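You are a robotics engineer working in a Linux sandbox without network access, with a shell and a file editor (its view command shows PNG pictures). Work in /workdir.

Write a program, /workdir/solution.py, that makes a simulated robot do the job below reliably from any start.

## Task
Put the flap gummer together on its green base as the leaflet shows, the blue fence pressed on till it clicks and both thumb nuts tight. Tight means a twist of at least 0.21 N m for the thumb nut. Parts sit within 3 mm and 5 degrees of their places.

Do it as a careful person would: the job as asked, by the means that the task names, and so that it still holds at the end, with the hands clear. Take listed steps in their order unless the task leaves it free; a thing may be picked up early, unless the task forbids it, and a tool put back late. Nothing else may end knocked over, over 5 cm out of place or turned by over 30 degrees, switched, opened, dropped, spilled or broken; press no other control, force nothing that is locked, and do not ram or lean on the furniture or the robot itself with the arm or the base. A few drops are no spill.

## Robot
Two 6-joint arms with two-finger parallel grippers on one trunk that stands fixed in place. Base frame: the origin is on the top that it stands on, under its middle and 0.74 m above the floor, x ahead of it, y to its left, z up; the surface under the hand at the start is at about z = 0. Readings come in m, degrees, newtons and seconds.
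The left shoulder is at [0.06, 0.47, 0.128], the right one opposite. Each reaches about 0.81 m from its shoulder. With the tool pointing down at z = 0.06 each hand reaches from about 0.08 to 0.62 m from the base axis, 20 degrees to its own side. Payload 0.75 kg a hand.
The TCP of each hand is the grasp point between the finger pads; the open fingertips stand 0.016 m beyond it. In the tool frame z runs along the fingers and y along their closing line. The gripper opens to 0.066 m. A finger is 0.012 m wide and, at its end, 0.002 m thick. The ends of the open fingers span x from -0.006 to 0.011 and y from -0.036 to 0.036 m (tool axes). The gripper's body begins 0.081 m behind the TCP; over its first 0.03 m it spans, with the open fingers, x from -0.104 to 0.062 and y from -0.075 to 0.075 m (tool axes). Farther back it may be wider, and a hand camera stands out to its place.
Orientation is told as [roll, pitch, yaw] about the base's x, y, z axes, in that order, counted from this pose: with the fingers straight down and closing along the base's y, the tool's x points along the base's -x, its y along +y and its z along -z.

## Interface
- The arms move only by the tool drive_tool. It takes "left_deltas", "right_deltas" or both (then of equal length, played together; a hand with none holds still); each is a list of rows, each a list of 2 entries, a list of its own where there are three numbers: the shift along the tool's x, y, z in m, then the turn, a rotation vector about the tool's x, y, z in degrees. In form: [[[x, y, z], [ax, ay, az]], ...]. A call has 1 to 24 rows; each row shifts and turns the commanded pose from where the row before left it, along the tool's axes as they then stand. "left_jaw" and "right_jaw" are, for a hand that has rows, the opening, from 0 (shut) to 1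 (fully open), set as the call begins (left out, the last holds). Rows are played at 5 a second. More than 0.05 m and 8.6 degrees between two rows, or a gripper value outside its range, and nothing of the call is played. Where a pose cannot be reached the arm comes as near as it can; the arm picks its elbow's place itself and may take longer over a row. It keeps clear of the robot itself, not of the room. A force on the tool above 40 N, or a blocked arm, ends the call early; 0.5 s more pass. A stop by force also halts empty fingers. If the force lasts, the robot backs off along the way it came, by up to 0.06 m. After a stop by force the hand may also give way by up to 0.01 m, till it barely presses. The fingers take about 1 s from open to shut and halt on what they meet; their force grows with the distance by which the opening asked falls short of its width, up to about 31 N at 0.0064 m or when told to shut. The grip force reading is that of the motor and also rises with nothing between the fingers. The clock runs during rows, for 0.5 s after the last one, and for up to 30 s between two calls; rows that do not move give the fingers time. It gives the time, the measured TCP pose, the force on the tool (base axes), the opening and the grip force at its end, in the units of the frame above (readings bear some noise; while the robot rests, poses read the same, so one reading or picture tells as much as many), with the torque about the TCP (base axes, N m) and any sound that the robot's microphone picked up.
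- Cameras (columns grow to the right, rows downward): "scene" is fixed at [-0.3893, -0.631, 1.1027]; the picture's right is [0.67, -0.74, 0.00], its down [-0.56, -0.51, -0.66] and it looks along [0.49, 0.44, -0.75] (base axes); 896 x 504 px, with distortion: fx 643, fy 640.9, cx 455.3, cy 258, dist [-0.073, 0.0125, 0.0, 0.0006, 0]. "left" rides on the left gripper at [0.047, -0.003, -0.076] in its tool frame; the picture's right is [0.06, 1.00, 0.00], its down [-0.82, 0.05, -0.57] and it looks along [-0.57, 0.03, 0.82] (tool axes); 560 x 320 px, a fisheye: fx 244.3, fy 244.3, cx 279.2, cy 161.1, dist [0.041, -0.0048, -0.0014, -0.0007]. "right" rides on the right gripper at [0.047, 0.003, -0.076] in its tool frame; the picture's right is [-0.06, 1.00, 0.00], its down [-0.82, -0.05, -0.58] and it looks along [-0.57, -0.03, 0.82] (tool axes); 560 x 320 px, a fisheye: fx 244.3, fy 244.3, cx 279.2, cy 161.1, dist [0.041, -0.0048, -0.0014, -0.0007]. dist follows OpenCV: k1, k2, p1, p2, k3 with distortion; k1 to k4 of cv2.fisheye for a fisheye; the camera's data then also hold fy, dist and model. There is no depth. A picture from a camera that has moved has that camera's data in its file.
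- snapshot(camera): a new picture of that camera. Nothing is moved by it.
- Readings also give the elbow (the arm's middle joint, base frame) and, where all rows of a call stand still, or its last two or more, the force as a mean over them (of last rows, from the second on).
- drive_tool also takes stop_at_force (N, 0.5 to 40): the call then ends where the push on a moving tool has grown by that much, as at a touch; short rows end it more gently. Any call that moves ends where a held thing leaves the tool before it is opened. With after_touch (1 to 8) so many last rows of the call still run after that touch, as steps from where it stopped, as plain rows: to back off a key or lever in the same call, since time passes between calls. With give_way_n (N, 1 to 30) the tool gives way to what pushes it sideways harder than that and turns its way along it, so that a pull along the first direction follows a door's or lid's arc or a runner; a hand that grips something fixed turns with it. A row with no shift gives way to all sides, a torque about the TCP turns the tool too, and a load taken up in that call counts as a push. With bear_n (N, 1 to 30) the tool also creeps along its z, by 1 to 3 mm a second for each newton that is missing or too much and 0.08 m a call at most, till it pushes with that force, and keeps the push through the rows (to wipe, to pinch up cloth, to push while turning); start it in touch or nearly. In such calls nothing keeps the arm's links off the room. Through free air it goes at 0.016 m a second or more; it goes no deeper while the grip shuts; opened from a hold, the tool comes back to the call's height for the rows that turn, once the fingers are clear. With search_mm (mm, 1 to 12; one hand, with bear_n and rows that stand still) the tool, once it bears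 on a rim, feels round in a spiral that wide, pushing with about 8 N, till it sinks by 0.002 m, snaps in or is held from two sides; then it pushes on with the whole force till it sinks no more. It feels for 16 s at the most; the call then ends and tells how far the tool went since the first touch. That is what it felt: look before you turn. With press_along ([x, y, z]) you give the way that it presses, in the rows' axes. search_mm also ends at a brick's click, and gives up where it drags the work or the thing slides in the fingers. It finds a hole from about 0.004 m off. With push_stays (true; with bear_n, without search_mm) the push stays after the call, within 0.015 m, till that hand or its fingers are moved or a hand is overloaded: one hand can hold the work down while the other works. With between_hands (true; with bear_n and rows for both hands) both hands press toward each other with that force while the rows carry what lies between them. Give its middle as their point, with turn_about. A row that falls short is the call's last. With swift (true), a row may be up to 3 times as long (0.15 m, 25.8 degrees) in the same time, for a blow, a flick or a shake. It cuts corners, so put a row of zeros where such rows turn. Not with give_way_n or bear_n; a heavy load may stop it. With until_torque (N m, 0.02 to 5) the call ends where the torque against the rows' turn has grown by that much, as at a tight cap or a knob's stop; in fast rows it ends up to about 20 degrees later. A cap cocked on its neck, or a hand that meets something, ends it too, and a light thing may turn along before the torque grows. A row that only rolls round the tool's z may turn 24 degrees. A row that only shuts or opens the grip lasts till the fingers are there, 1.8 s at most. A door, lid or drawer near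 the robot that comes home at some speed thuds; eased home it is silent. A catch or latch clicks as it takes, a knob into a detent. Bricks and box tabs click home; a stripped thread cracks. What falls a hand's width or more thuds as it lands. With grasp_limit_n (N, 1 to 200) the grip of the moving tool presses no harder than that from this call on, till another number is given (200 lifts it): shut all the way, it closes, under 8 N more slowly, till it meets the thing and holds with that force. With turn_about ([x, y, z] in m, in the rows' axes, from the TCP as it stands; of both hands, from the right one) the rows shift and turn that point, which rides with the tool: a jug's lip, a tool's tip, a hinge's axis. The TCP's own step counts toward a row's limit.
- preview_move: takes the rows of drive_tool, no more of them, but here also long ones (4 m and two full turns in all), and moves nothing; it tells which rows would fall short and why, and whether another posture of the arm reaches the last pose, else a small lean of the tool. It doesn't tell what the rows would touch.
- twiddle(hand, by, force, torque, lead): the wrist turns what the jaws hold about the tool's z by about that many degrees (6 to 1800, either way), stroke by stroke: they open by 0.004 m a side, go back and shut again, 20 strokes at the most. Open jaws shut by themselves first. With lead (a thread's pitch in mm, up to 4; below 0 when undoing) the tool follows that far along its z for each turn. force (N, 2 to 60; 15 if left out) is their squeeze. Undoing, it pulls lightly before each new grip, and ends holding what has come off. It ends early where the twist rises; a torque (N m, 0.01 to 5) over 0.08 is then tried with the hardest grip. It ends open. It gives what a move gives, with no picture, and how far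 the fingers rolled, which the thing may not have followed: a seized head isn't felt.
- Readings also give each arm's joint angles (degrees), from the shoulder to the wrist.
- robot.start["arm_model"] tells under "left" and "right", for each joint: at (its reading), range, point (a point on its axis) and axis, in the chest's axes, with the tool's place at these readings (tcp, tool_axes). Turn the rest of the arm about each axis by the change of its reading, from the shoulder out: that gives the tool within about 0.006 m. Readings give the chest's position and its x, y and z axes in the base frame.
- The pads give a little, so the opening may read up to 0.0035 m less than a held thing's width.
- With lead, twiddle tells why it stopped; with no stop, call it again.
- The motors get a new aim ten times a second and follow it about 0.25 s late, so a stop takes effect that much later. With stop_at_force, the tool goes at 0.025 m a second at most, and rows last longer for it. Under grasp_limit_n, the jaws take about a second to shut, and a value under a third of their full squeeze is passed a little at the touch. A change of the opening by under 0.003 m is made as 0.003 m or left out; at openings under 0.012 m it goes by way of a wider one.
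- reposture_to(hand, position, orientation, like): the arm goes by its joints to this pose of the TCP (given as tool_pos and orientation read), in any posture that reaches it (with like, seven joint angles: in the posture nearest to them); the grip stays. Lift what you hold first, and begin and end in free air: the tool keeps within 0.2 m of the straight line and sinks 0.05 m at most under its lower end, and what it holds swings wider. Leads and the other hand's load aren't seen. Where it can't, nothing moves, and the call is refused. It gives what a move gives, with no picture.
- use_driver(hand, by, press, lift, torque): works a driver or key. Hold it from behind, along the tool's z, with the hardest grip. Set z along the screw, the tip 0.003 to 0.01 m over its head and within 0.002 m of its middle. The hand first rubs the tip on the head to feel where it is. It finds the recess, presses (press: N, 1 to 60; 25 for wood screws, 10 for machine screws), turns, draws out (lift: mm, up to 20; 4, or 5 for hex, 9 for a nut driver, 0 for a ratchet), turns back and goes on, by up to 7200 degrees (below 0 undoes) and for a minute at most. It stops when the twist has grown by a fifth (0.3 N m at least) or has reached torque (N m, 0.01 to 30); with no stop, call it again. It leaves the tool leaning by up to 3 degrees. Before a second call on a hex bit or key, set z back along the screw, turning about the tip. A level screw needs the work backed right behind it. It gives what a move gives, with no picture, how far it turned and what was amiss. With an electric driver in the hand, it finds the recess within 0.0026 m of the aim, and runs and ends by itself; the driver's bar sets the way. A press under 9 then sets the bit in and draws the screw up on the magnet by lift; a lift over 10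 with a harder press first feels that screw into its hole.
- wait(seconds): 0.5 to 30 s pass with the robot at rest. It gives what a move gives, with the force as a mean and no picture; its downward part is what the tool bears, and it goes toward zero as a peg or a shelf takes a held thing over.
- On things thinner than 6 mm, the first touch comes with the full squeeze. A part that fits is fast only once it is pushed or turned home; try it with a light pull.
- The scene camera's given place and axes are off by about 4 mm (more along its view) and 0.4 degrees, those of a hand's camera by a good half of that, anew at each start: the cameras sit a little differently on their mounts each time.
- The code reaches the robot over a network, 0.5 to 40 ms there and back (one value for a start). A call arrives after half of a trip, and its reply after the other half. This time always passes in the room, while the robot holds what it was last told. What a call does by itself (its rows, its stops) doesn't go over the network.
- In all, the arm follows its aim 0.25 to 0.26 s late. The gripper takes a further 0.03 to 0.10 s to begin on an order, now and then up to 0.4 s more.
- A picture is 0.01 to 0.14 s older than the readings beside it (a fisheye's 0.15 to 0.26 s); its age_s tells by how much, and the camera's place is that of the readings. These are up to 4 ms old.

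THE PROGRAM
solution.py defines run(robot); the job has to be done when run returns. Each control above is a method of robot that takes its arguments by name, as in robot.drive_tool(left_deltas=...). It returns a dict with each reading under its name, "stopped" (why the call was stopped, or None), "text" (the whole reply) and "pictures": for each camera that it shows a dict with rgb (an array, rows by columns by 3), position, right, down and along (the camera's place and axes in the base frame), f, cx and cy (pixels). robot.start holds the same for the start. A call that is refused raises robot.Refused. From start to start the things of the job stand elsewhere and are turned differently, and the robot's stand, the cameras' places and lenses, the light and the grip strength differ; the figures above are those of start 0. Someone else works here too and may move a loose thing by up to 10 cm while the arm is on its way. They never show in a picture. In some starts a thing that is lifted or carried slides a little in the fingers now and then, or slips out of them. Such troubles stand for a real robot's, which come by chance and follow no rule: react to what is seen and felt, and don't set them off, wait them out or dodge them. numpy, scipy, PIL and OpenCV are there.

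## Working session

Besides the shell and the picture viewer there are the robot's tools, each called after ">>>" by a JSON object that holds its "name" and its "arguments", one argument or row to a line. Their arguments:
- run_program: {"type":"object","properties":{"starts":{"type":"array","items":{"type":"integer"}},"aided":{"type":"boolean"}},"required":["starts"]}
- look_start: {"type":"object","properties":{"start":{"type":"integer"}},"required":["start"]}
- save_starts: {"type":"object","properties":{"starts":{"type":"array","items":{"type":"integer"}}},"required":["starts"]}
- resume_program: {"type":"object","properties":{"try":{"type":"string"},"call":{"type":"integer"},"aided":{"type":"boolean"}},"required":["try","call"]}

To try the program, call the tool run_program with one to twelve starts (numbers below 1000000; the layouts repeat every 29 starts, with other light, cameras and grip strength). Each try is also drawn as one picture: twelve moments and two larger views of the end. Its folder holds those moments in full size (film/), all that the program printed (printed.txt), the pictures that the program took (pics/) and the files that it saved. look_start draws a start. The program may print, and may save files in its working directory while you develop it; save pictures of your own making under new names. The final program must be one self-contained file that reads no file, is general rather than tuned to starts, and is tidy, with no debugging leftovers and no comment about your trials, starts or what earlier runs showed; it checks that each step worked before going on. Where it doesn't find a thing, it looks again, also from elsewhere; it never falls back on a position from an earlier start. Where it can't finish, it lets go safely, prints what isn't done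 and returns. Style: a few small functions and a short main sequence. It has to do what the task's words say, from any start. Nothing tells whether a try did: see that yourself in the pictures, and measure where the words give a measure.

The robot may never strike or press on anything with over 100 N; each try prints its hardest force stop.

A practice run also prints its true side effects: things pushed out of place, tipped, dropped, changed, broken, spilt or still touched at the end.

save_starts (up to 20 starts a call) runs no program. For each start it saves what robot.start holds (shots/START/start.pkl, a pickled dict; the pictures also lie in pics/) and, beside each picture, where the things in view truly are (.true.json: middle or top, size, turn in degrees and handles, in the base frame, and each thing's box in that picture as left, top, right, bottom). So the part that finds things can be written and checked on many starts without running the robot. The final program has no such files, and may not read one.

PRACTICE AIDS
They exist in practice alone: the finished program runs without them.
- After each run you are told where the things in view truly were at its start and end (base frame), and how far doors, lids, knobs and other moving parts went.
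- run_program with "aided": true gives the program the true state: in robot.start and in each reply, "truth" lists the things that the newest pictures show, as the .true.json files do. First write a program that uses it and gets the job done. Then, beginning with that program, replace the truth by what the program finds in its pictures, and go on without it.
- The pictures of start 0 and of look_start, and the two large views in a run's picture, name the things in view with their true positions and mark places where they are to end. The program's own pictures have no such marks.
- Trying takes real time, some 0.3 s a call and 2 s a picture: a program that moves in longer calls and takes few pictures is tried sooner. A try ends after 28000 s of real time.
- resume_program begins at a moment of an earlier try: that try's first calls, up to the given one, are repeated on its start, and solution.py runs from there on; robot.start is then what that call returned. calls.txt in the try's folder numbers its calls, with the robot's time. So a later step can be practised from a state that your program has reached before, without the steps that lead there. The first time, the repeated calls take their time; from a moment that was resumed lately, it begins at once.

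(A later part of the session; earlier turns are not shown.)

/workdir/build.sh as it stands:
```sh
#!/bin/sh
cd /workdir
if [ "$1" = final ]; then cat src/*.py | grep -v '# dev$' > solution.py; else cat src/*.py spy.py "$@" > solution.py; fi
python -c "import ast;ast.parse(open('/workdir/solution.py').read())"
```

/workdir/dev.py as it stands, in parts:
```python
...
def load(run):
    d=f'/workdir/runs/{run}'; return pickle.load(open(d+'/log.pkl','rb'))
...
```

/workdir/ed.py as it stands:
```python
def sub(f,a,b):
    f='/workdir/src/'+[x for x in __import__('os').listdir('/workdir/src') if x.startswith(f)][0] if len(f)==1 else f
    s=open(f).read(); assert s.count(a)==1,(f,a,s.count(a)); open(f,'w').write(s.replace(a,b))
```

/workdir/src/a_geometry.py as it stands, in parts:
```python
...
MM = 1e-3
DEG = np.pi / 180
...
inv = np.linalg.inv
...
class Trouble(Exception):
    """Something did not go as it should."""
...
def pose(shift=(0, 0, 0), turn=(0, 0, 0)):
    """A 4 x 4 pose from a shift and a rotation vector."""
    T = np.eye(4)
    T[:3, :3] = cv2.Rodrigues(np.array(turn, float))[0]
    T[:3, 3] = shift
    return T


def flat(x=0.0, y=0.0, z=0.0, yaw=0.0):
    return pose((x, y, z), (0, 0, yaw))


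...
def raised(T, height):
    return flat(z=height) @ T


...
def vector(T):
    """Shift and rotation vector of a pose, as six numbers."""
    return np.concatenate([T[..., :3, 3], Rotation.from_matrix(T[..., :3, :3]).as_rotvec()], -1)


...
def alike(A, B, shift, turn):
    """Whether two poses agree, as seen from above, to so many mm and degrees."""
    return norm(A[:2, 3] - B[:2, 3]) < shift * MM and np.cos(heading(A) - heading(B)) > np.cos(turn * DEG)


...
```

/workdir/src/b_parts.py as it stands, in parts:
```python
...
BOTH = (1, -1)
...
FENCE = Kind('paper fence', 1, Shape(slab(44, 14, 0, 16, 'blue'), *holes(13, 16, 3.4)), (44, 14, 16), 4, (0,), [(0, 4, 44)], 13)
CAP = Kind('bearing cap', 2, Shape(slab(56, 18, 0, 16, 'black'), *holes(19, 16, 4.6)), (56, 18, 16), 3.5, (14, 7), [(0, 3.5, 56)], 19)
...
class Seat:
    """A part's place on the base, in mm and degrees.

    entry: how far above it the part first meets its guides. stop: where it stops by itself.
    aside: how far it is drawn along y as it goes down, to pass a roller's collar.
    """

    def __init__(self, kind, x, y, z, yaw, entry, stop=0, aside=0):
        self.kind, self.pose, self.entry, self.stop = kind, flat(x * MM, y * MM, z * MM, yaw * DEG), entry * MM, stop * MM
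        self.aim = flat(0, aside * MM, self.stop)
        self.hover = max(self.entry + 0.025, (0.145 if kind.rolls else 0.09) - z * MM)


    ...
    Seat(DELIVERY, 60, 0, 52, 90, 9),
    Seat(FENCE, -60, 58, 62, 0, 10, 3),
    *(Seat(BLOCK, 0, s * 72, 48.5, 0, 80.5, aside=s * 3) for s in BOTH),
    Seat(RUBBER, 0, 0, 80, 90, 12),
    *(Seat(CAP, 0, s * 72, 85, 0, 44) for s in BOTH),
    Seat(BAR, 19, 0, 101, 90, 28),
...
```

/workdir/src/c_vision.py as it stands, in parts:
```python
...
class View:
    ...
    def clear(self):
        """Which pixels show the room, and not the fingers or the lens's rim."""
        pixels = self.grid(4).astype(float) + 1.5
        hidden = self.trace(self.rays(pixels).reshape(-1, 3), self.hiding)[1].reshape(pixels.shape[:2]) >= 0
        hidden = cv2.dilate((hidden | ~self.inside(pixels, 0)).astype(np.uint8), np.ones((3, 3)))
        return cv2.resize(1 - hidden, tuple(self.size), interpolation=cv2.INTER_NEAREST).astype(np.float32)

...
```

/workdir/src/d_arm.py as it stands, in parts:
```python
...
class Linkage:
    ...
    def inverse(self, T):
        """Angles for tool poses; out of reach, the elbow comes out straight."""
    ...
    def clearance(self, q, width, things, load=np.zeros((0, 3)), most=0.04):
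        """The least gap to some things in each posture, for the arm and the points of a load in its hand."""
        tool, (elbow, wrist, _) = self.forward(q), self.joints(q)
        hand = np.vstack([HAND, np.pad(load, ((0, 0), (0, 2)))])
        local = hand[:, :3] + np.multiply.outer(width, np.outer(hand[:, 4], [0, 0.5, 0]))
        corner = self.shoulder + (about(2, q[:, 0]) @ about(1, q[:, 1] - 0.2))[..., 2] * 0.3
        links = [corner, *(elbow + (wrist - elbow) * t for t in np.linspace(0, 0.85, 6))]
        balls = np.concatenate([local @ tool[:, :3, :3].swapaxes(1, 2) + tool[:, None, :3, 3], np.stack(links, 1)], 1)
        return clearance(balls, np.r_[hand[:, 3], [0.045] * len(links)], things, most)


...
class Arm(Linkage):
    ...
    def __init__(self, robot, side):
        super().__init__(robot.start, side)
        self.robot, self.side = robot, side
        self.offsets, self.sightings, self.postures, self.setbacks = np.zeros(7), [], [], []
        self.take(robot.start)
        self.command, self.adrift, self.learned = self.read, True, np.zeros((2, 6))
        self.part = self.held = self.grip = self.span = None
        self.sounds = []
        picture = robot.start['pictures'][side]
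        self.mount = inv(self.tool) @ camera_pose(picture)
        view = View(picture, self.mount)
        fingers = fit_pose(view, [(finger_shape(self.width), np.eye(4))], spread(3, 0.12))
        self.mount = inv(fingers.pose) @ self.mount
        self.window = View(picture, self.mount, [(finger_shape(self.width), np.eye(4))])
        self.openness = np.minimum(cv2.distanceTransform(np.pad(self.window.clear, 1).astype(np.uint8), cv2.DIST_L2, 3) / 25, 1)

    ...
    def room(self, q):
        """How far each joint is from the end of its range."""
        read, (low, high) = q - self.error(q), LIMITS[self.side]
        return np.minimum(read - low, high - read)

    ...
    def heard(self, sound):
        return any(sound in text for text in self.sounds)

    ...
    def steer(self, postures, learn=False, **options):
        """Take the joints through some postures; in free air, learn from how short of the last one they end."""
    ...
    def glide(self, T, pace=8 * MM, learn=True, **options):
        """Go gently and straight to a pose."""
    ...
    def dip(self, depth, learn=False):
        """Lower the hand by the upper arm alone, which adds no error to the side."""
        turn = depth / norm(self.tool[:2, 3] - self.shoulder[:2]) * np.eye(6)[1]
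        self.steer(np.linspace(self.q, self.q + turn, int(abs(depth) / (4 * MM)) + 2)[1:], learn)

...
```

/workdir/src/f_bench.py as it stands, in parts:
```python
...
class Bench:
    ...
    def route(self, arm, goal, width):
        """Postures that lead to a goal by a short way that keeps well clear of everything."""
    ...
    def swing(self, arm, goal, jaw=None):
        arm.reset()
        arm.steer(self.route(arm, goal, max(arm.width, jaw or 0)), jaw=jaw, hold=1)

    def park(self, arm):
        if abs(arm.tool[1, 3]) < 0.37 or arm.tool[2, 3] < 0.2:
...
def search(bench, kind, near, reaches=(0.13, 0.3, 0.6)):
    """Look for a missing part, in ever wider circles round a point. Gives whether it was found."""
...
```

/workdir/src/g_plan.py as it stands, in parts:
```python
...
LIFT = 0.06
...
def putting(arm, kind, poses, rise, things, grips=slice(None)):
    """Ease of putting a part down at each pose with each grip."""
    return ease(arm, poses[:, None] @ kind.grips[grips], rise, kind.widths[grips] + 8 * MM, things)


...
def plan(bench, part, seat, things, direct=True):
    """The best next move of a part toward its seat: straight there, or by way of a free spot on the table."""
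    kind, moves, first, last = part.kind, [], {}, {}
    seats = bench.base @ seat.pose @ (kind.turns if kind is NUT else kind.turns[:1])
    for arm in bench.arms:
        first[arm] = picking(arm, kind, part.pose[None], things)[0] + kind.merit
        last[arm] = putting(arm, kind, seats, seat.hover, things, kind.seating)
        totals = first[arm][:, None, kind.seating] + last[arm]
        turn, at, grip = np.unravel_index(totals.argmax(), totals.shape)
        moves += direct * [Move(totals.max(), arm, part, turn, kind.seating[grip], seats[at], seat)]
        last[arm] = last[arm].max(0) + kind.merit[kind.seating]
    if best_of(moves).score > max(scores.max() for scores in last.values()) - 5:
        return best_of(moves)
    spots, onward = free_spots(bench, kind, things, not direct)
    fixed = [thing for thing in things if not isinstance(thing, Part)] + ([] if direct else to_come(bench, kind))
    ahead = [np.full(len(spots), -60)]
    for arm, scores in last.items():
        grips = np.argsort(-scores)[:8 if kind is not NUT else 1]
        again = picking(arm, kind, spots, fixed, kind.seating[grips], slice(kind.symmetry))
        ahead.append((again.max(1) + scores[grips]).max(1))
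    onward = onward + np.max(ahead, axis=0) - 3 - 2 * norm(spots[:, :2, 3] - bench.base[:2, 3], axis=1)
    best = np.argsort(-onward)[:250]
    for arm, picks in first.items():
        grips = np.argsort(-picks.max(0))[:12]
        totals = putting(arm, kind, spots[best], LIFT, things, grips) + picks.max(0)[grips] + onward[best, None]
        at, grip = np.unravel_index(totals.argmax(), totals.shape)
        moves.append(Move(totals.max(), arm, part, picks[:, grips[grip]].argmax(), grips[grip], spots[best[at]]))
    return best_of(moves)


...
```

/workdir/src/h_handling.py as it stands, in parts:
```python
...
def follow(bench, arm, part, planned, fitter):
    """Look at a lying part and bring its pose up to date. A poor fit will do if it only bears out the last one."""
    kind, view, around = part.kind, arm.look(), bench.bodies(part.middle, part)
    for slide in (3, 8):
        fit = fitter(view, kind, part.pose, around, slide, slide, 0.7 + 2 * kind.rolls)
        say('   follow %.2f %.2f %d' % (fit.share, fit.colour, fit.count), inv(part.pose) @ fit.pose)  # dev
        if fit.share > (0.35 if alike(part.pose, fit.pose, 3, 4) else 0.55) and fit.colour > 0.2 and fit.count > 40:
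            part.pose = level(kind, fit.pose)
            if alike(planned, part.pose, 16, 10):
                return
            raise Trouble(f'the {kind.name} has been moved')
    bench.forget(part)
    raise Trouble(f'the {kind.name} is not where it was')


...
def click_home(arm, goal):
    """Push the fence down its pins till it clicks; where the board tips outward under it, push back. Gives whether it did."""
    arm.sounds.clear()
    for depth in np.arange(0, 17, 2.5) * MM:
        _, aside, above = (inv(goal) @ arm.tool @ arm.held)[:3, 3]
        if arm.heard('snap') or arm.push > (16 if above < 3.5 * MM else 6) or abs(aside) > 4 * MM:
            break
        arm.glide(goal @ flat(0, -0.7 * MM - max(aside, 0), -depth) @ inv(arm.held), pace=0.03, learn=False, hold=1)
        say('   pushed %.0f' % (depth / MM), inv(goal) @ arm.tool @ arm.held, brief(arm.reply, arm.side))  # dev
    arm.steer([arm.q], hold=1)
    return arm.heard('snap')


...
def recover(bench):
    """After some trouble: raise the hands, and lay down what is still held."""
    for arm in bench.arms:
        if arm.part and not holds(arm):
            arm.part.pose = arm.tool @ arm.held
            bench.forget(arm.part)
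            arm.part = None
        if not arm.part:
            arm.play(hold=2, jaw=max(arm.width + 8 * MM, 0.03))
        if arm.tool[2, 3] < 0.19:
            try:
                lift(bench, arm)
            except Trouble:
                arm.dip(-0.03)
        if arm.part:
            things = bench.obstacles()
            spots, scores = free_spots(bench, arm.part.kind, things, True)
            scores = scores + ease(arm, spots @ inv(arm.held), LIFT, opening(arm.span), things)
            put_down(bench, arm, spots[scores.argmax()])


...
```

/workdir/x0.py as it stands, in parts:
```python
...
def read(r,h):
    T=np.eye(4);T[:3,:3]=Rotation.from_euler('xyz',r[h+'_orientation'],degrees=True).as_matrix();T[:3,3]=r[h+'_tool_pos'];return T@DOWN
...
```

```bash
cd /workdir && grep -h -E 'MOVE paper fence.*seat|pushed|snap|does not go' runs/034_start45/printed.txt runs/034_start47/printed.txt | cut -c1-200
```

```text
 345 MOVE paper fence right score -2.3 seat grip [4.0 0.0 20.1 | 0.0 6.0 0.0] from [426.9 -148.5 0.0 | 0.0 0.0 138.8] to [205.9 58.5 62.0 | 0.0 0.0 0.2]
 366    pushed 0 [-0.2 -0.8 1.0 | -0.0 0.1 0.2] F [2.9, 11.1, 0.5] {'hardest press of base, trunk or arm so far': '49 N', 'stops so far': 7}
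 367    pushed 2 [0.4 0.1 -2.0 | 0.2 -0.1 -0.1] F [1.8, 1.2, 1.8] {'hardest press of base, trunk or arm so far': '49 N', 'stops so far': 7}
 368    pushed 5 [0.3 0.3 -2.2 | 0.3 -0.1 0.1] F [1.1, 5.9, 5.3] {'hardest press of base, trunk or arm so far': '49 N', 'stops so far': 7}
 369    pushed 8 [0.5 1.0 -3.2 | 0.5 -0.1 0.2] F [-0.4, -0.7, 4.9] {'hardest press of base, trunk or arm so far': '49 N', 'stops so far': 7}
 370    pushed 10 [0.5 0.6 -2.5 | 1.0 -0.4 -0.1] F [1.8, 8.8, 4.0] {'hardest press of base, trunk or arm so far': '49 N', 'stops so far': 7}
 371    pushed 12 [0.5 1.0 -3.1 | 1.2 -0.4 -0.1] F [0.6, 3.2, 12.0] {'hardest press of base, trunk or arm so far': '49 N', 'stops so far': 7}
 372    pushed 15 [0.5 1.4 -3.3 | 1.4 -0.4 -0.1] F [0.6, 3.3, 13.2] {'hardest press of base, trunk or arm so far': '49 N', 'stops so far': 7}
 380    pushed 0 [0.2 0.5 2.0 | 0.4 -0.1 -0.0] F [2.7, 10.3, -0.2] {'hardest press of base, trunk or arm so far': '49 N', 'stops so far': 7}
 381    pushed 2 [0.7 -0.2 -1.2 | 0.1 -0.1 0.0] F [0.1, 0.5, 2.2] {'hardest press of base, trunk or arm so far': '49 N', 'stops so far': 7}
 382    pushed 5 [0.8 1.1 -2.3 | 0.5 -0.1 -0.0] F [1.3, 3.3, 4.6] {'hardest press of base, trunk or arm so far': '49 N', 'stops so far': 7}
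 383    pushed 8 [0.8 0.3 -1.5 | 0.7 -0.3 0.1] F [1.8, 8.1, 2.9] {'hardest press of base, trunk or arm so far': '49 N', 'stops so far': 7}
 384    pushed 10 [0.3 1.1 -2.5 | 0.8 0.0 -0.1] F [-1.0, -2.2, 5.1] {'hardest press of base, trunk or arm so far': '49 N', 'stops so far': 7}
 385    pushed 12 [0.3 1.4 -2.8 | 0.9 -0.2 0.0] F [-0.9, -3.2, 8.0] {'hardest press of base, trunk or arm so far': '49 N', 'stops so far': 7}
 386    pushed 15 [0.3 1.5 -3.0 | 1.2 -0.2 0.2] F [0.8, 3.7, 13.4] {'hardest press of base, trunk or arm so far': '49 N', 'stops so far': 7}
 393    pushed 0 [0.5 -0.4 1.6 | -0.0 0.2 0.2] F [3.5, 9.6, 0.1] {'hardest press of base, trunk or arm so far': '49 N', 'stops so far': 7}
 394    pushed 2 [0.6 -0.7 -0.0 | 0.2 -0.3 0.0] F [3.4, 10.5, 0.0] {'hardest press of base, trunk or arm so far': '49 N', 'stops so far': 7}
 395    pushed 5 [-0.0 0.2 -2.5 | 0.4 -0.1 0.1] F [1.0, 3.1, 4.6] {'hardest press of base, trunk or arm so far': '49 N', 'stops so far': 7}
 396    pushed 8 [0.2 1.0 -3.3 | 0.6 -0.2 0.1] F [-1.2, -1.7, 4.9] {'hardest press of base, trunk or arm so far': '49 N', 'stops so far': 7}
 397    pushed 10 [0.2 1.2 -3.5 | 0.7 -0.2 0.1] F [0.3, 2.4, 7.1] {'hardest press of base, trunk or arm so far': '49 N', 'stops so far': 7}
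 398    pushed 12 [0.2 1.3 -3.6 | 1.0 -0.2 0.1] F [0.7, 6.2, 12.3] {'hardest press of base, trunk or arm so far': '49 N', 'stops so far': 7}
 399    pushed 15 [0.2 1.4 -3.6 | 1.3 -0.1 -0.0] F [1.3, 3.2, 14.4] {'hardest press of base, trunk or arm so far': '49 N', 'stops so far': 7}
the paper fence does not go onto its guides
 412 MOVE paper fence right score -2.7 seat grip [-1.9 0.0 20.7 | 9.4 0.0 179.8] from [153.7 -246.0 0.6 | 0.0 0.0 -52.6] to [205.9 58.5 62.0 | 0.0 0.0 0.2]
 437    pushed 0 [0.0 -1.6 2.6 | 0.6 -0.4 0.0] F [3.7, 10.9, -0.1] {'hardest press of base, trunk or arm so far': '49 N', 'stops so far': 7}
 438    pushed 2 [-0.2 -0.9 -1.7 | -0.1 -0.1 0.1] F [-2.8, -8.2, -0.9] {'hardest press of base, trunk or arm so far': '49 N', 'stops so far': 7}
 439    pushed 5 [0.1 1.0 -3.1 | 0.5 -0.1 -0.1] F [-0.2, 1.0, 4.9] {'hardest press of base, trunk or arm so far': '49 N', 'stops so far': 7}
 440    pushed 8 [0.2 -0.1 -1.7 | 0.7 -0.2 0.0] F [1.4, 8.3, 2.1] {'hardest press of base, trunk or arm so far': '49 N', 'stops so far': 7}
 441    pushed 10 [0.5 0.6 -2.4 | 0.9 -0.3 -0.0] F [-2.3, -8.9, 5.8] {'hardest press of base, trunk or arm so far': '49 N', 'stops so far': 7}
 442 !! drive_tool F [-0.8, -1.4, 10.5] {'heard': 'snap', 'hardest press of base, trunk or arm so far': '49 N', 'stops so far': 7}
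 442    pushed 12 [0.3 0.3 -3.0 | 0.8 -0.1 -0.0] F [-0.8, -1.4, 10.5] {'heard': 'snap', 'hardest press of base, trunk or arm so far': '49 N', 'stops so far': 7}
 301 MOVE paper fence right score -1.6 seat grip [4.0 0.0 20.1 | 0.0 6.0 0.0] from [160.3 -150.0 0.0 | 0.0 0.0 136.3] to [193.4 55.9 62.0 | 0.0 0.0 0.2]
 324    pushed 0 [0.1 -0.5 -0.7 | 0.2 -0.0 -0.1] F [3.3, 10.2, 0.8] 
 325    pushed 2 [0.2 -0.1 -0.8 | 0.3 -0.1 -0.1] F [-1.3, -4.0, 0.9] 
 326    pushed 5 [-0.0 0.3 -1.8 | 0.4 0.0 0.3] F [-0.2, 0.1, 3.1] 
 327    pushed 8 [0.6 0.9 -2.3 | 0.5 -0.1 -0.1] F [0.0, 1.4, 4.1] 
 328    pushed 10 [0.8 1.5 -2.9 | 0.6 -0.1 0.1] F [0.3, 2.6, 9.5] 
 329    pushed 12 [0.7 1.4 -2.7 | 1.2 -0.3 0.3] F [2.1, 8.4, 4.9] 
 330    pushed 15 [0.7 1.5 -3.0 | 1.4 -0.3 0.2] F [1.1, 4.9, 13.3] 
 338    pushed 0 [0.1 -0.8 -0.7 | 0.1 -0.1 0.1] F [3.0, 10.5, 0.0] 
 339    pushed 2 [0.7 -0.1 -1.7 | 0.1 -0.1 0.1] F [-2.8, -9.3, -0.9] 
 340    pushed 5 [0.6 1.4 -3.0 | 0.5 -0.1 -0.1] F [0.8, 1.3, 4.9] 
 341    pushed 8 [0.2 -0.5 -1.6 | 0.6 -0.2 -0.1] F [3.3, 8.9, 3.1] 
 342    pushed 10 [0.3 0.8 -2.9 | 0.9 -0.4 0.1] F [-2.2, -8.4, 3.2] 
 343    pushed 12 [0.3 1.0 -3.0 | 1.0 -0.0 -0.0] F [0.8, 6.9, 12.4] 
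 344    pushed 15 [0.3 1.2 -3.2 | 1.1 -0.3 -0.0] F [0.4, 4.7, 13.8] 
 352    pushed 0 [-0.4 -1.2 1.7 | -0.2 0.1 -0.1] F [3.3, 9.7, 0.7] 
 353    pushed 2 [-0.4 -1.4 0.0 | -0.1 0.1 -0.1] F [-0.8, -2.7, 0.8] 
 354    pushed 5 [-0.1 0.1 -2.0 | 0.2 -0.0 -0.2] F [1.6, 2.6, 3.8] 
 355    pushed 8 [-0.3 0.7 -2.6 | 0.4 -0.0 -0.0] F [0.2, 3.6, 6.0] 
 356    pushed 10 [-0.3 0.7 -2.7 | 0.7 -0.1 0.0] F [1.5, 6.7, 10.7] 
 357    pushed 12 [-0.1 0.9 -2.7 | 0.8 -0.2 0.0] F [1.0, 6.0, 11.6] 
 358    pushed 15 [-0.1 1.1 -2.9 | 1.0 -0.2 0.0] F [1.4, 3.9, 14.5] 
the paper fence does not go onto its guides
 372 MOVE paper fence right score -2.3 seat grip [-1.9 0.0 20.7 | 9.4 0.0 179.8] from [233.0 -240.2 -0.1 | 0.0 0.0 -11.1] to [193.4 55.9 62.0 | 0.0 0.0 0.2]
 395    pushed 0 [0.9 0.3 0.3 | 0.3 -0.3 -0.1] F [1.9, 10.2, 0.5] 
 396    pushed 2 [0.2 0.4 -1.9 | 0.4 -0.1 0.0] F [0.5, 2.7, 3.9] 
 397 !! drive_tool F [2.6, 5.9, 10.3] {'heard': 'snap'}
 397    pushed 5 [0.5 0.1 -3.2 | 0.4 -0.1 0.0] F [2.6, 5.9, 10.3] {'heard': 'snap'}
```

```bash
cd /workdir && for f in runs/02[0-9]*/printed.txt runs/03*/printed.txt; do python - "$f" <<'E'
import sys,re
f=sys.argv[1]; out=[];side=None
L=open(f).read().splitlines()
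for i,l in enumerate(L):
    m=re.search(r'MOVE paper fence (\w+) score \S+ seat grip (\[.*?\])',l)
    if m: side=m.group(1)+m.group(2); 
    m=re.search(r'pushed (\d+) (\[.*?\]) F (\[.*?\])',l)
    if m:
        if not (i+1<len(L) and 'pushed' in L[i+1]) and not (i+2<len(L) and '!!' in L[i+1] and 'pushed' in L[i+2]):
            print(f[5:16],side,m.group(1),m.group(2),m.group(3),'snap' if 'snap' in l+L[i+1] else 'NO', 'prev', re.search(r'F (\[.*?\])',L[i-2] if '!!' in L[i-1] else L[i-1]).group(1))
E
done
```

```text
025_start20 right[-1.9 0.0 20.7 | 9.4 0.0 179.8] 15 [-1.1 -0.3 -2.3 | 3.1 -0.5 0.1] [3.4, 16.6, 6.2] NO prev [3.3, 14.2, 10.5]
025_start20 right[-1.9 0.0 20.7 | 9.4 0.0 179.8] 15 [-1.1 -0.4 -2.5 | 2.8 -0.7 0.3] [4.5, 16.6, 12.0] NO prev [0.4, 8.4, 6.7]
025_start20 right[-1.9 0.0 20.7 | 9.4 0.0 179.8] 15 [-1.2 0.0 -2.7 | 3.1 -0.6 0.2] [3.2, 19.6, 8.3] NO prev [2.9, 17.4, 5.6]
025_start20 right[-1.9 0.0 20.7 | 9.4 0.0 179.8] 2 [-0.8 3.0 5.2 | 1.2 -0.3 0.2] [-0.9, 1.0, 7.1] NO prev [3.6, 8.9, 2.4]
025_start20 right[-1.9 0.0 20.7 | 9.4 0.0 179.8] 15 [-1.2 -0.2 -3.0 | 2.9 -0.6 0.4] [3.5, 16.7, 12.0] snap prev [4.3, 19.6, 2.5]
025_start21 left[-4.0 0.0 20.1 | -9.4 -0.0 179.8] 8 [0.4 -0.2 -4.6 | 1.3 0.4 0.1] [-6.2, 15.8, 14.2] snap prev [-5.8, 15.6, 9.8]
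025_start24 left[-1.9 0.0 20.7 | 9.4 0.0 179.8] 10 [-0.3 -0.3 -3.8 | 1.0 0.4 -0.0] [-8.2, 18.7, 14.2] snap prev [-5.4, 15.9, 9.0]
025_start25 left[-5.2 0.0 20.0 | -20.4 -0.0 178.8] 10 [0.7 -0.9 -4.2 | 0.9 0.1 0.6] [-7.0, 21.8, 14.3] snap prev [-5.8, 16.5, 9.8]
025_start26 left[3.0 0.0 20.0 | 0.0 0.0 0.0] 12 [0.4 -0.8 -3.1 | 1.4 0.4 0.0] [-7.2, 26.2, 18.4] snap prev [-5.1, 22.6, 16.1]
032_start32 left[-5.2 0.0 20.0 | -20.4 -0.0 178.8] 10 [0.4 -0.4 -4.0 | -0.0 -0.1 0.0] [-1.8, 1.8, 13.1] snap prev [-0.2, 2.6, 10.5]
032_start34 left[-0.7 0.0 21.4 | 20.4 0.0 178.8] 10 [-0.2 -0.6 -3.5 | -0.5 0.1 -0.0] [-1.6, 5.2, 13.7] snap prev [-0.2, 1.0, 10.7]
032_start37 left[5.2 0.0 20.0 | 0.0 13.0 0.0] 8 [0.6 -0.9 -3.6 | -0.3 -0.2 0.1] [1.7, 1.2, 12.1] snap prev [0.8, 0.6, 8.7]
032_start39 left[-3.0 0.0 20.0 | 0.0 0.0 180.0] 8 [0.1 -0.9 -3.9 | 0.0 -0.0 0.2] [-1.8, 2.0, 12.8] snap prev [-0.9, 1.3, 6.3]
032_start49 right[-1.9 0.0 20.7 | 9.4 0.0 179.8] 10 [0.3 0.0 -3.4 | 0.5 -0.1 -0.2] [-1.0, -2.5, 7.0] snap prev [1.1, 4.5, 0.9]
034_start40 left[0.7 0.0 21.4 | 0.0 -13.0 0.0] 10 [0.1 -0.6 -3.8 | 0.1 -0.1 0.1] [-3.0, 4.4, 15.3] snap prev [-1.4, 2.0, 11.4]
034_start44 left[-3.0 0.0 20.0 | 0.0 0.0 180.0] 8 [0.7 -0.5 -3.6 | -0.1 -0.3 -0.0] [-0.4, 1.2, 12.3] snap prev [-0.8, 0.7, 7.5]
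034_start45 right[4.0 0.0 20.1 | 0.0 6.0 0.0] 15 [0.5 1.4 -3.3 | 1.4 -0.4 -0.1] [0.6, 3.3, 13.2] NO prev [0.6, 3.2, 12.0]
034_start45 right[4.0 0.0 20.1 | 0.0 6.0 0.0] 15 [0.3 1.5 -3.0 | 1.2 -0.2 0.2] [0.8, 3.7, 13.4] NO prev [-0.9, -3.2, 8.0]
034_start45 right[4.0 0.0 20.1 | 0.0 6.0 0.0] 15 [0.2 1.4 -3.6 | 1.3 -0.1 -0.0] [1.3, 3.2, 14.4] NO prev [0.7, 6.2, 12.3]
034_start45 right[-1.9 0.0 20.7 | 9.4 0.0 179.8] 12 [0.3 0.3 -3.0 | 0.8 -0.1 -0.0] [-0.8, -1.4, 10.5] snap prev [-2.3, -8.9, 5.8]
034_start46 left[5.2 0.0 20.0 | 0.0 13.0 0.0] 5 [0.4 -0.4 -3.2 | -0.1 -0.1 0.0] [1.7, 0.8, 8.8] snap prev [1.5, -1.4, 5.3]
034_start47 right[4.0 0.0 20.1 | 0.0 6.0 0.0] 15 [0.7 1.5 -3.0 | 1.4 -0.3 0.2] [1.1, 4.9, 13.3] NO prev [2.1, 8.4, 4.9]
034_start47 right[4.0 0.0 20.1 | 0.0 6.0 0.0] 15 [0.3 1.2 -3.2 | 1.1 -0.3 -0.0] [0.4, 4.7, 13.8] NO prev [0.8, 6.9, 12.4]
034_start47 right[4.0 0.0 20.1 | 0.0 6.0 0.0] 15 [-0.1 1.1 -2.9 | 1.0 -0.2 0.0] [1.4, 3.9, 14.5] NO prev [1.0, 6.0, 11.6]
034_start47 right[-1.9 0.0 20.7 | 9.4 0.0 179.8] 5 [0.5 0.1 -3.2 | 0.4 -0.1 0.0] [2.6, 5.9, 10.3] snap prev [0.5, 2.7, 3.9]
034_start52 right[5.2 0.0 20.0 | 0.0 13.0 0.0] 10 [0.4 0.4 -4.1 | 1.1 0.0 -0.1] [2.6, 6.8, 11.4] snap prev [-2.1, -5.5, 1.5]
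```

```bash
cd /workdir && python - <<'E'
from ed import sub
sub('h','''        if fit.share > (0.35 if alike(part.pose, fit.pose, 3, 4) else 0.55) and fit.colour > 0.2 and fit.count > 40:
''','''        clear, coloured = fit.share > 0.55, fit.colour > 0.2
        if fit.count > 20 and ((clear or coloured and fit.share > 0.35) if alike(part.pose, fit.pose, 3, 4) else clear and coloured):
''')
sub('h','''    """Push the fence down its pins till it clicks; where the board tips outward under it, push back. Gives whether it did."""
    arm.sounds.clear()
    for depth in np.arange(0, 17, 2.5) * MM:
        _, aside, above = (inv(goal) @ arm.tool @ arm.held)[:3, 3]
        if arm.heard('snap') or arm.push > (16 if above < 3.5 * MM else 6) or abs(aside) > 4 * MM:
            break
        arm.glide(goal @ flat(0, -0.7 * MM - max(aside, 0), -depth) @ inv(arm.held), pace=0.03, learn=False, hold=1)
''','''    """Push the fence down its pins till it clicks. Gives whether it did.

    The board tips outward under the push, so the hand draws it back and leans with it.
    """
    arm.sounds.clear()
    back = lean = 0
    for depth in np.arange(0, 22, 2.5) * MM:
        _, aside, above, roll, _, _ = vector(inv(goal) @ arm.tool @ arm.held)
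        if arm.heard('snap') or arm.push > (18 if above < 3.5 * MM else 6) or abs(aside) > 4 * MM:
            break
        back = np.clip(back + 0.5 * aside + 0.2 * MM, 0.7 * MM, 2.5 * MM)
        lean = np.clip(lean + 0.7 * roll + 0.3 * DEG, 0, 3 * DEG)
        arm.glide(goal @ pose((0, -back, -depth), (-lean, 0, 0)) @ inv(arm.held), pace=0.03, learn=False, hold=1)
''')
sub('d','[0.045] * len(links)','[0.055] * len(links)')
sub('f','''        arm.steer(self.route(arm, goal, max(arm.width, jaw or 0)), jaw=jaw, hold=1)
''','''        arm.steer(self.route(arm, goal, max(arm.width, jaw or 0)), jaw=jaw, hold=1)
        arm.haven = goal
''')
sub('d','''        self.sounds = []
''','''        self.sounds, self.haven = [], self.q
''')
sub('h','''                arm.dip(-0.03)
''','''                arm.steer(np.linspace(arm.q, arm.haven, 9)[1:])
''')
sub('b',"*(Seat(CAP, 0, s * 72, 85, 0, 44) for s in BOTH)","*(Seat(CAP, 0, s * 72, 85, 0, 44, aside=s * 2) for s in BOTH)")
E
cat resume.py t6.py
```

```text
"""resume.py RUN FIRST [LAST] [extra.py]: builds a solution.py that goes on from a checkpoint"""
import sys,pickle,glob,zlib,base64,os
d=f'/workdir/runs/{sys.argv[1]}'; first=int(sys.argv[2]); last=int(sys.argv[3]) if len(sys.argv)>3 else 99
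st=pickle.load(open(d+'/check.pkl','rb'))[first]; start=pickle.load(open(d+'/log.pkl','rb'))[0]
for p in start['pictures'].values(): p['rgb']=p['rgb']//8*8
open('/workdir/state.py','w').write('STATE = %r\n'%base64.b64encode(zlib.compress(pickle.dumps((st,start,first,last)))))
os.system('/workdir/build.sh state.py '+' '.join(sys.argv[4:]))
print('try',os.path.basename(d),'call',st['call'],os.path.getsize('/workdir/solution.py'))
from simplan import *
for s in map(int,sys.argv[1:]):
    b=truth_bench(s); fixed=[t for t in b.obstacles() if not isinstance(t,Part) or t.kind is REST]; out=[]
    for p in b.parts:
        if p.kind is REST: continue
        sc=[(picking(a,p.kind,p.pose[None],fixed)+p.kind.merit).max() for a in b.arms]
        if max(sc)<-9: out.append(f'{p.kind.name} {(p.middle/MM).round()} {heading(p.pose)/DEG:.0f}: {np.round(sc)}')
    print(s,'; '.join(out),flush=True)
```

```bash
cd /workdir && python - <<'E'
from ed import sub
sub('h','''    for height in (24 * MM, 5 * MM):
        arm.glide(raised(part.pose @ turn @ arm.grip, height), pace=7 * MM, hold=1)
        follow(bench, arm, part, planned, fit_part)
''','''    way = arm.inverse(np.array([raised(part.pose @ turn @ arm.grip, height) for height in (0, LIFT)]))
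    if arm.clearance(way, arm.width, bench.room.things).min() < -5 * MM:
        raise Trouble(f'there is no room to take the {kind.name} that way')
    for height in (24 * MM, 5 * MM):
        arm.glide(raised(part.pose @ turn @ arm.grip, height), pace=7 * MM, hold=1)
        follow(bench, arm, part, planned, fit_part)
''')
E
python resume.py 034_start45 6 7; (python t6.py $(seq 0 28) > /tmp/t6_new.txt 2>&1 &) ; sed -n 1,12p simplan.py
```

```text
try 034_start45 call 345 776573
from dev import *
ALL=pickle.load(open('alltruth.pkl','rb'))
FOUND=pickle.load(open('found.pkl','rb'))
def truth_bench(s):
    b=Bench(Fake(start(s))); 
    g=spot(b.scene,BASE,np.array([.3,0]),.4)
    b.base=flat(*g[0][1][:2,3]) if g else flat(.26,.1)
    if s in FOUND:
        base,arms=calibrated(s); b.base=base
        for l in survey_log(s): b.room.chart(replay(arms[l['h']],l))
    for t in ALL[s]:
        k=KN[t['name']]; T=true_pose(t)
```

>>> {"name": "resume_program", "arguments": {
  "try": "034_start45",
  "call": 345,
  "aided": true
}}

```text
start 45: the program ran to its end; ended at 558 s after 58 calls; force stops 0; side effects: none; picture: runs/035_start45/film.png
truly, at the start (base frame, m): paste pan middle [0.336, 0.25, 0.011], turned -85.0 degrees; bearing block middle [0.061, -0.089, 0.018], turned 32.0 degrees; bearing block middle [0.173, -0.197, 0.018], turned -167.0 degrees; bearing block middle [0.112, -0.003, 0.018], turned 37.0 degrees; bearing block middle [0.063, -0.196, 0.018], turned -119.0 degrees; gumming roller middle [0.144, 0.299, 0.023], turned -38.0 degrees; rubber roller middle [0.224, 0.156, 0.018], turned 3.0 degrees; feed board middle [0.297, 0.51, 0.01], turned 173.0 degrees; delivery board middle [0.554, 0.382, 0.005], turned -111.0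 degrees; bearing cap middle [0.399, -0.049, 0.008], turned -12.0 degrees; bearing cap middle [0.404, -0.325, 0.008], turned -176.0 degrees; tie bar middle [0.582, 0.245, 0.005], turned -4.0 degrees; paper fence middle [0.425, -0.145, 0.008], turned 49.0 degrees; thumb nut middle [0.274, -0.323, 0.008], turned 75.0 degrees; thumb nut middle [0.251, -0.263, 0.008], turned 33.0 degrees; roller rest middle [0.188, 0.284, 0.018], turned -97.0 degrees
truly, at the end (base frame, m): paste pan middle [0.261, 0.0, 0.023], turned -90.0 degrees; bearing block middle [0.061, -0.089, 0.018], turned 32.0 degrees; bearing block middle [0.262, -0.072, 0.03], turned 90.0 degrees; bearing block middle [0.112, -0.003, 0.018], turned 37.0 degrees; bearing block middle [0.263, 0.072, 0.03], turned -90.0 degrees; gumming roller middle [0.262, -0.009, 0.044], turned -90.0 degrees; rubber roller middle [0.224, 0.156, 0.018], turned 3.0 degrees; feed board middle [0.202, 0.0, 0.062], turned -90.0 degrees; delivery board middle [0.323, 0.0, 0.057], turned -90.0 degrees; bearing cap middle [0.399, -0.049, 0.008], turned -12.0 degrees; bearing cap middle [0.404, -0.325, 0.008], turned -176.0 degrees; tie bar middle [0.582, 0.245, 0.005], turned -4.0 degrees; paper fence middle [0.202, 0.058, 0.07], turned -90.0 degrees; thumb nut middle [0.274, -0.323, 0.008], turned 75.0 degrees; thumb nut middle [0.251, -0.263, 0.008], turned 33.0 degrees; letter g block middle [0.327, -0.425, 0.012], turned -83.0 degrees
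5, -6.9, 1.0] {'hardest press of base, trunk or arm so far': '49 N', 'stops so far': 7}
 389    pushed 5 [0.3 -0.2 -2.6 | -0.2 -0.0 -0.0] F [-1.2, -8.1, 0.4] {'hardest press of base, trunk or arm so far': '49 N', 'stops so far': 7}
 390    pushed 8 [0.1 1.0 -3.5 | 0.1 -0.0 -0.0] F [-1.1, -3.5, 4.1] {'hardest press of base, trunk or arm so far': '49 N', 'stops so far': 7}
 391    pushed 10 [0.1 1.2 -3.9 | -0.0 -0.2 -0.0] F [2.7, 6.3, 8.4] {'hardest press of base, trunk or arm so far': '49 N', 'stops so far': 7}
 392 !! drive_tool F [-2.7, -4.1, 6.6] {'heard': 'snap', 'hardest press of base, trunk or arm so far': '49 N', 'stops so far': 7}
 392    pushed 12 [-0.3 0.4 -4.5 | -0.1 -0.2 0.1] F [-2.7, -4.1, 6.6] {'heard': 'snap', 'hardest press of base, trunk or arm so far': '49 N', 'stops so far': 7}
 395    opened [0.6 -1.3 -0.2 | 0.3 0.0 0.0] 0.1
 398    base 0.84 806 [0.8 -0.1 1.9 | -0.0 -0.2 -0.1]
 398   check base 0.84 part 0.90 0.90 125 [0.8 -0.3 -1.1 | -0.3 -1.2 -0.0]
                                                                                                                                                                                                                                                                                                                                                                                                                                                                                                                                                                                                                                                                                                                                                                                                                                                                                                                                                                                                                                                                                                                                                                                                                                                                                                                                                                                                                                                                       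                                                                                     cpu 4 calls 58
```

```bash
cd /workdir && grep -E 'MOVE|pushed' runs/035_start45/printed.txt | cut -c1-130; python resume.py 034_start47 6 7; cat /tmp/t6_new.txt
```

```text
 345 MOVE paper fence right score -2.3 seat grip [4.0 0.0 20.1 | 0.0 6.0 0.0] from [426.9 -148.5 0.0 | 0.0 0.0 138.8] to [205.9 58
 368    pushed 0 [-0.3 -0.2 1.3 | 0.3 0.1 -0.0] F [2.2, 9.3, 0.4] {'hardest press of base, trunk or arm so far': '49 N', 'stops so
 369    pushed 2 [-0.1 -0.2 0.0 | 0.1 -0.1 -0.0] F [-0.8, -5.8, -0.2] {'hardest press of base, trunk or arm so far': '49 N', 'stop
 370    pushed 5 [-0.1 -0.1 -1.6 | -0.5 0.0 0.0] F [-2.7, -6.9, 0.9] {'hardest press of base, trunk or arm so far': '49 N', 'stops
 371    pushed 8 [0.1 1.4 -3.7 | -0.1 -0.1 -0.0] F [1.2, 5.8, 7.8] {'hardest press of base, trunk or arm so far': '49 N', 'stops s
 372    pushed 10 [-0.0 1.4 -3.7 | 0.2 -0.2 -0.0] F [0.7, 0.6, 7.2] {'hardest press of base, trunk or arm so far': '49 N', 'stops 
 373    pushed 12 [-0.0 1.2 -3.4 | -0.2 -0.2 0.1] F [-1.5, -5.1, 5.2] {'hardest press of base, trunk or arm so far': '49 N', 'stop
 374    pushed 15 [-0.1 1.6 -3.9 | 0.0 -0.3 0.1] F [0.9, 7.9, 13.5] {'hardest press of base, trunk or arm so far': '49 N', 'stops 
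 375    pushed 18 [-0.2 1.9 -4.0 | -0.5 -0.1 0.1] F [-1.3, -1.5, 9.9] {'hardest press of base, trunk or arm so far': '49 N', 'stop
 376    pushed 20 [-0.1 2.3 -4.3 | 0.0 -0.3 -0.0] F [1.6, 5.1, 14.7] {'hardest press of base, trunk or arm so far': '49 N', 'stops
 387    pushed 0 [-0.3 -0.1 0.8 | 0.1 0.2 -0.0] F [2.7, 10.3, 0.6] {'hardest press of base, trunk or arm so far': '49 N', 'stops s
 388    pushed 2 [0.3 -0.7 -2.1 | -0.2 -0.0 -0.0] F [-1.5, -6.9, 1.0] {'hardest press of base, trunk or arm so far': '49 N', 'stop
 389    pushed 5 [0.3 -0.2 -2.6 | -0.2 -0.0 -0.0] F [-1.2, -8.1, 0.4] {'hardest press of base, trunk or arm so far': '49 N', 'stop
 390    pushed 8 [0.1 1.0 -3.5 | 0.1 -0.0 -0.0] F [-1.1, -3.5, 4.1] {'hardest press of base, trunk or arm so far': '49 N', 'stops 
 391    pushed 10 [0.1 1.2 -3.9 | -0.0 -0.2 -0.0] F [2.7, 6.3, 8.4] {'hardest press of base, trunk or arm so far': '49 N', 'stops 
 392    pushed 12 [-0.3 0.4 -4.5 | -0.1 -0.2 0.1] F [-2.7, -4.1, 6.6] {'heard': 'snap', 'hardest press of base, trunk or arm so fa
try 034_start47 call 301 739985
0 
1 
2 paper fence [236.  72.   0.] 94: [-inf -inf]
3 feed board [ 70. 273.   0.] -94: [-inf -inf]
4 
5 
6 
7 
8 
9 paste pan [ 59. 133.   0.] 101: [-16. -inf]
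10 rubber roller [551. 359.  18.] -174: [-inf -inf]
11 
12 
13 
14 paste pan [123. 103.   0.] 105: [-13. -16.]
15 
16 feed board [297. 510.   0.] 173: [-10. -inf]; tie bar [582. 244.   0.] -5: [-12. -inf]
17 paste pan [112. 141.   0.] 101: [-13. -inf]; delivery board [635. 309.   0.] -173: [-19. -inf]
18 thumb nut [ -19. -187.    0.] 138: [-inf -14.]
19 rubber roller [359.  51.  32.] 10: [-10. -11.]
20 bearing block [   9. -193.    0.] 17: [-inf -10.]
21 
22 
23 
24 
25 
26 
27 
28 
```

```bash
cd /workdir && cat > tf.py <<'E'
import pickle,sys,re
run=sys.argv[1]
s,log=pickle.load(open(f'runs/{run}/log.pkl','rb'))
ck=pickle.load(open(f'runs/{run}/check.pkl','rb')); first=0 if 0 in ck else min(c['call'] for c in ck.values())
for l in open(f'runs/{run}/printed.txt'):
    if 'pushed' in l:
        n=int(l.split()[0]); r=log[n-1-first][2]
        print(l.split('{')[0].rstrip(),r.get('heard') or '',[(t['centre'],t['tilt'],t['foot_top_z']) for t in r.get('truth') or [] if t['name'] in('feed board','paper fence')])
E
python tf.py 035_start45; python tf.py 034_start46;  python tf.py 034_start44; python tf.py 034_start52
```

```text
 368    pushed 0 [-0.3 -0.2 1.3 | 0.3 0.1 -0.0] F [2.2, 9.3, 0.4]  [([0.202, -0.001, 0.062], 0, [0.052, 0.072]), ([0.201, 0.057, 0.074], 1, [0.066, 0.083])]
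 369    pushed 2 [-0.1 -0.2 0.0 | 0.1 -0.1 -0.0] F [-0.8, -5.8, -0.2]  [([0.202, -0.001, 0.062], 0, [0.052, 0.072]), ([0.201, 0.057, 0.073], 1, [0.064, 0.081])]
 370    pushed 5 [-0.1 -0.1 -1.6 | -0.5 0.0 0.0] F [-2.7, -6.9, 0.9]  [([0.202, -0.001, 0.062], 0, [0.052, 0.072]), ([0.201, 0.057, 0.071], 1, [0.062, 0.079])]
 371    pushed 8 [0.1 1.4 -3.7 | -0.1 -0.1 -0.0] F [1.2, 5.8, 7.8]  [([0.201, 0.001, 0.067], 6, [0.049, 0.085]), ([0.201, 0.059, 0.069], 1, [0.061, 0.078])]
 372    pushed 10 [-0.0 1.4 -3.7 | 0.2 -0.2 -0.0] F [0.7, 0.6, 7.2]  [([0.201, 0.001, 0.067], 6, [0.049, 0.084]), ([0.201, 0.059, 0.069], 1, [0.061, 0.078])]
 373    pushed 12 [-0.0 1.2 -3.4 | -0.2 -0.2 0.1] F [-1.5, -5.1, 5.2]  [([0.201, 0.001, 0.066], 6, [0.049, 0.083]), ([0.201, 0.059, 0.07], 1, [0.061, 0.078])]
 374    pushed 15 [-0.1 1.6 -3.9 | 0.0 -0.3 0.1] F [0.9, 7.9, 13.5]  [([0.201, 0.001, 0.067], 7, [0.049, 0.086]), ([0.201, 0.059, 0.069], 2, [0.06, 0.078])]
 375    pushed 18 [-0.2 1.9 -4.0 | -0.5 -0.1 0.1] F [-1.3, -1.5, 9.9]  [([0.201, 0.001, 0.068], 8, [0.048, 0.087]), ([0.201, 0.059, 0.069], 2, [0.06, 0.077])]
 376    pushed 20 [-0.1 2.3 -4.3 | 0.0 -0.3 -0.0] F [1.6, 5.1, 14.7]  [([0.201, 0.002, 0.068], 8, [0.048, 0.088]), ([0.201, 0.06, 0.069], 2, [0.06, 0.077])]
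 387    pushed 0 [-0.3 -0.1 0.8 | 0.1 0.2 -0.0] F [2.7, 10.3, 0.6]  [([0.202, 0.0, 0.062], 0, [0.052, 0.072]), ([0.201, 0.058, 0.074], 1, [0.066, 0.082])]
 388    pushed 2 [0.3 -0.7 -2.1 | -0.2 -0.0 -0.0] F [-1.5, -6.9, 1.0]  [([0.202, 0.0, 0.062], 0, [0.052, 0.072]), ([0.202, 0.057, 0.071], 2, [0.063, 0.079])]
 389    pushed 5 [0.3 -0.2 -2.6 | -0.2 -0.0 -0.0] F [-1.2, -8.1, 0.4]  [([0.202, 0.0, 0.064], 3, [0.051, 0.077]), ([0.202, 0.058, 0.07], 2, [0.062, 0.079])]
 390    pushed 8 [0.1 1.0 -3.5 | 0.1 -0.0 -0.0] F [-1.1, -3.5, 4.1]  [([0.201, 0.001, 0.067], 7, [0.049, 0.086]), ([0.202, 0.059, 0.069], 1, [0.061, 0.078])]
 391    pushed 10 [0.1 1.2 -3.9 | -0.0 -0.2 -0.0] F [2.7, 6.3, 8.4]  [([0.201, 0.001, 0.068], 8, [0.048, 0.087]), ([0.202, 0.059, 0.069], 2, [0.061, 0.077])]
 392    pushed 12 [-0.3 0.4 -4.5 | -0.1 -0.2 0.1] F [-2.7, -4.1, 6.6] snap [([0.201, 0.001, 0.066], 6, [0.049, 0.084]), ([0.202, 0.059, 0.069], 2, [0.06, 0.077])]
 376    pushed 0 [0.3 -0.9 -0.2 | 0.0 -0.0 -0.1] F [3.0, -4.1, -0.8]  [([0.252, 0.049, 0.062], 0, [0.052, 0.072]), ([0.252, 0.107, 0.072], 0, [0.064, 0.08])]
 377    pushed 2 [0.2 -0.7 -1.8 | -0.1 -0.0 -0.1] F [1.5, -1.4, 5.3]  [([0.252, 0.049, 0.062], 0, [0.052, 0.073]), ([0.252, 0.107, 0.071], 0, [0.063, 0.079])]
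 378    pushed 5 [0.4 -0.4 -3.2 | -0.1 -0.1 0.0] F [1.7, 0.8, 8.8] snap [([0.252, 0.05, 0.063], 1, [0.051, 0.075]), ([0.252, 0.108, 0.069], 0, [0.061, 0.078])]
 356    pushed 0 [0.5 -0.7 -1.0 | 0.2 -0.0 -0.0] F [2.8, -4.1, -0.8]  [([0.252, 0.1, 0.062], 0, [0.052, 0.072]), ([0.252, 0.158, 0.072], 1, [0.064, 0.08])]
 357    pushed 2 [0.2 -0.7 -2.2 | 0.0 -0.1 -0.0] F [0.8, -1.9, 2.0]  [([0.252, 0.1, 0.062], 0, [0.052, 0.072]), ([0.252, 0.157, 0.071], 1, [0.063, 0.079])]
 358    pushed 5 [0.6 -0.2 -2.7 | -0.2 0.1 -0.1] F [-0.8, 0.7, 7.5]  [([0.252, 0.1, 0.064], 2, [0.051, 0.076]), ([0.252, 0.158, 0.07], 0, [0.062, 0.078])]
 359    pushed 8 [0.7 -0.5 -3.6 | -0.1 -0.3 -0.0] F [-0.4, 1.2, 12.3] snap [([0.252, 0.1, 0.063], 1, [0.051, 0.075]), ([0.252, 0.158, 0.069], 1, [0.061, 0.078])]
 324    pushed 0 [0.2 0.1 0.3 | 0.1 -0.0 -0.0] F [3.5, 10.8, 0.9]  [([0.202, 0.001, 0.062], 0, [0.052, 0.072]), ([0.203, 0.059, 0.074], 1, [0.066, 0.082])]
 325    pushed 2 [0.2 -0.9 -2.2 | 0.2 -0.1 -0.1] F [3.9, 10.9, 0.8]  [([0.202, 0.0, 0.062], 0, [0.052, 0.072]), ([0.202, 0.058, 0.071], 1, [0.063, 0.079])]
 326    pushed 5 [0.2 -1.4 -2.3 | 0.2 -0.1 0.1] F [-2.4, -7.1, 0.6]  [([0.202, -0.001, 0.062], 0, [0.052, 0.072]), ([0.202, 0.057, 0.071], 1, [0.063, 0.079])]
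 327    pushed 8 [0.8 0.8 -2.7 | 0.6 -0.3 0.0] F [-2.1, -5.5, 1.5]  [([0.202, 0.001, 0.063], 1, [0.051, 0.074]), ([0.203, 0.059, 0.071], 1, [0.063, 0.079])]
 328    pushed 10 [0.4 0.4 -4.1 | 1.1 0.0 -0.1] F [2.6, 6.8, 11.4] snap [([0.202, 0.001, 0.063], 2, [0.051, 0.075]), ([0.203, 0.059, 0.069], 1, [0.061, 0.078])]
```

```bash
cd /workdir && python - <<'E'
from ed import sub
sub('h','''    """Push the fence down its pins till it clicks. Gives whether it did.

    The board tips outward under the push, so the hand draws it back and leans with it.
    """
    arm.sounds.clear()
    back = lean = 0
    for depth in np.arange(0, 22, 2.5) * MM:
        _, aside, above, roll, _, _ = vector(inv(goal) @ arm.tool @ arm.held)
        if arm.heard('snap') or arm.push > (18 if above < 3.5 * MM else 6) or abs(aside) > 4 * MM:
            break
        back = np.clip(back + 0.5 * aside + 0.2 * MM, 0.7 * MM, 2.5 * MM)
        lean = np.clip(lean + 0.7 * roll + 0.3 * DEG, 0, 3 * DEG)
        arm.glide(goal @ pose((0, -back, -depth), (-lean, 0, 0)) @ inv(arm.held), pace=0.03, learn=False, hold=1)
''','''    """Push the fence down its pins till it clicks; where the board tips outward under it, push back. Gives whether it did."""
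    arm.sounds.clear()
    back = 0
    for depth in np.arange(0, 19, 2.5) * MM:
        _, aside, above = (inv(goal) @ arm.tool @ arm.held)[:3, 3]
        if arm.heard('snap') or arm.push > (19 if above < 3.5 * MM else 6) or abs(aside) > 4 * MM:
            break
        back = np.clip(back + aside + 0.3 * MM, 0.7 * MM, 3 * MM)
        arm.glide(goal @ flat(0, -back, -depth) @ inv(arm.held), pace=0.03, learn=False, hold=1)
''')
sub('g','''        last[arm] = putting(arm, kind, seats, seat.hover, things, kind.seating)
''','''        last[arm] = putting(arm, kind, seats, seat.hover, things, kind.seating) - 15 * (arm.side == seat.shun)
''')
sub('b','''    aside: how far it is drawn along y as it goes down, to pass a roller's collar.
    """

    def __init__(self, kind, x, y, z, yaw, entry, stop=0, aside=0):
''','''    aside: how far it is drawn along y as it goes down, to pass a roller's collar.
    shun: the arm that gives way outward as it pushes there, and so would tip the board.
    """

    def __init__(self, kind, x, y, z, yaw, entry, stop=0, aside=0, shun=None):
''')
sub('b','''        self.aim = flat(0, aside * MM, self.stop)
''','''        self.aim, self.shun = flat(0, aside * MM, self.stop), shun
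''')
sub('b','Seat(FENCE, -60, 58, 62, 0, 10, 3)',"Seat(FENCE, -60, 58, 62, 0, 10, 3, shun='right')")
E
cat t7.py; python resume.py 034_start47 6 7
```

```text
from why import *
import time
for run,k in (('032_start31',3),('023_start10',9),('032_start39',9),('020_start2',3)):
    b,start=load(run,k); seat=STEPS[k][1]; t=time.time()
    m=next_move(b,seat); say(run,m.score,m.arm and m.arm.side,m.part and m.part.kind.name, m.rake is not None, m.part and m.part.kind.grips[m.grip]@DOWN, m.goal,time.time()-t, b.room.corner, b.loose(seat.kind)[0].pose)
try 034_start47 call 301 739994
```

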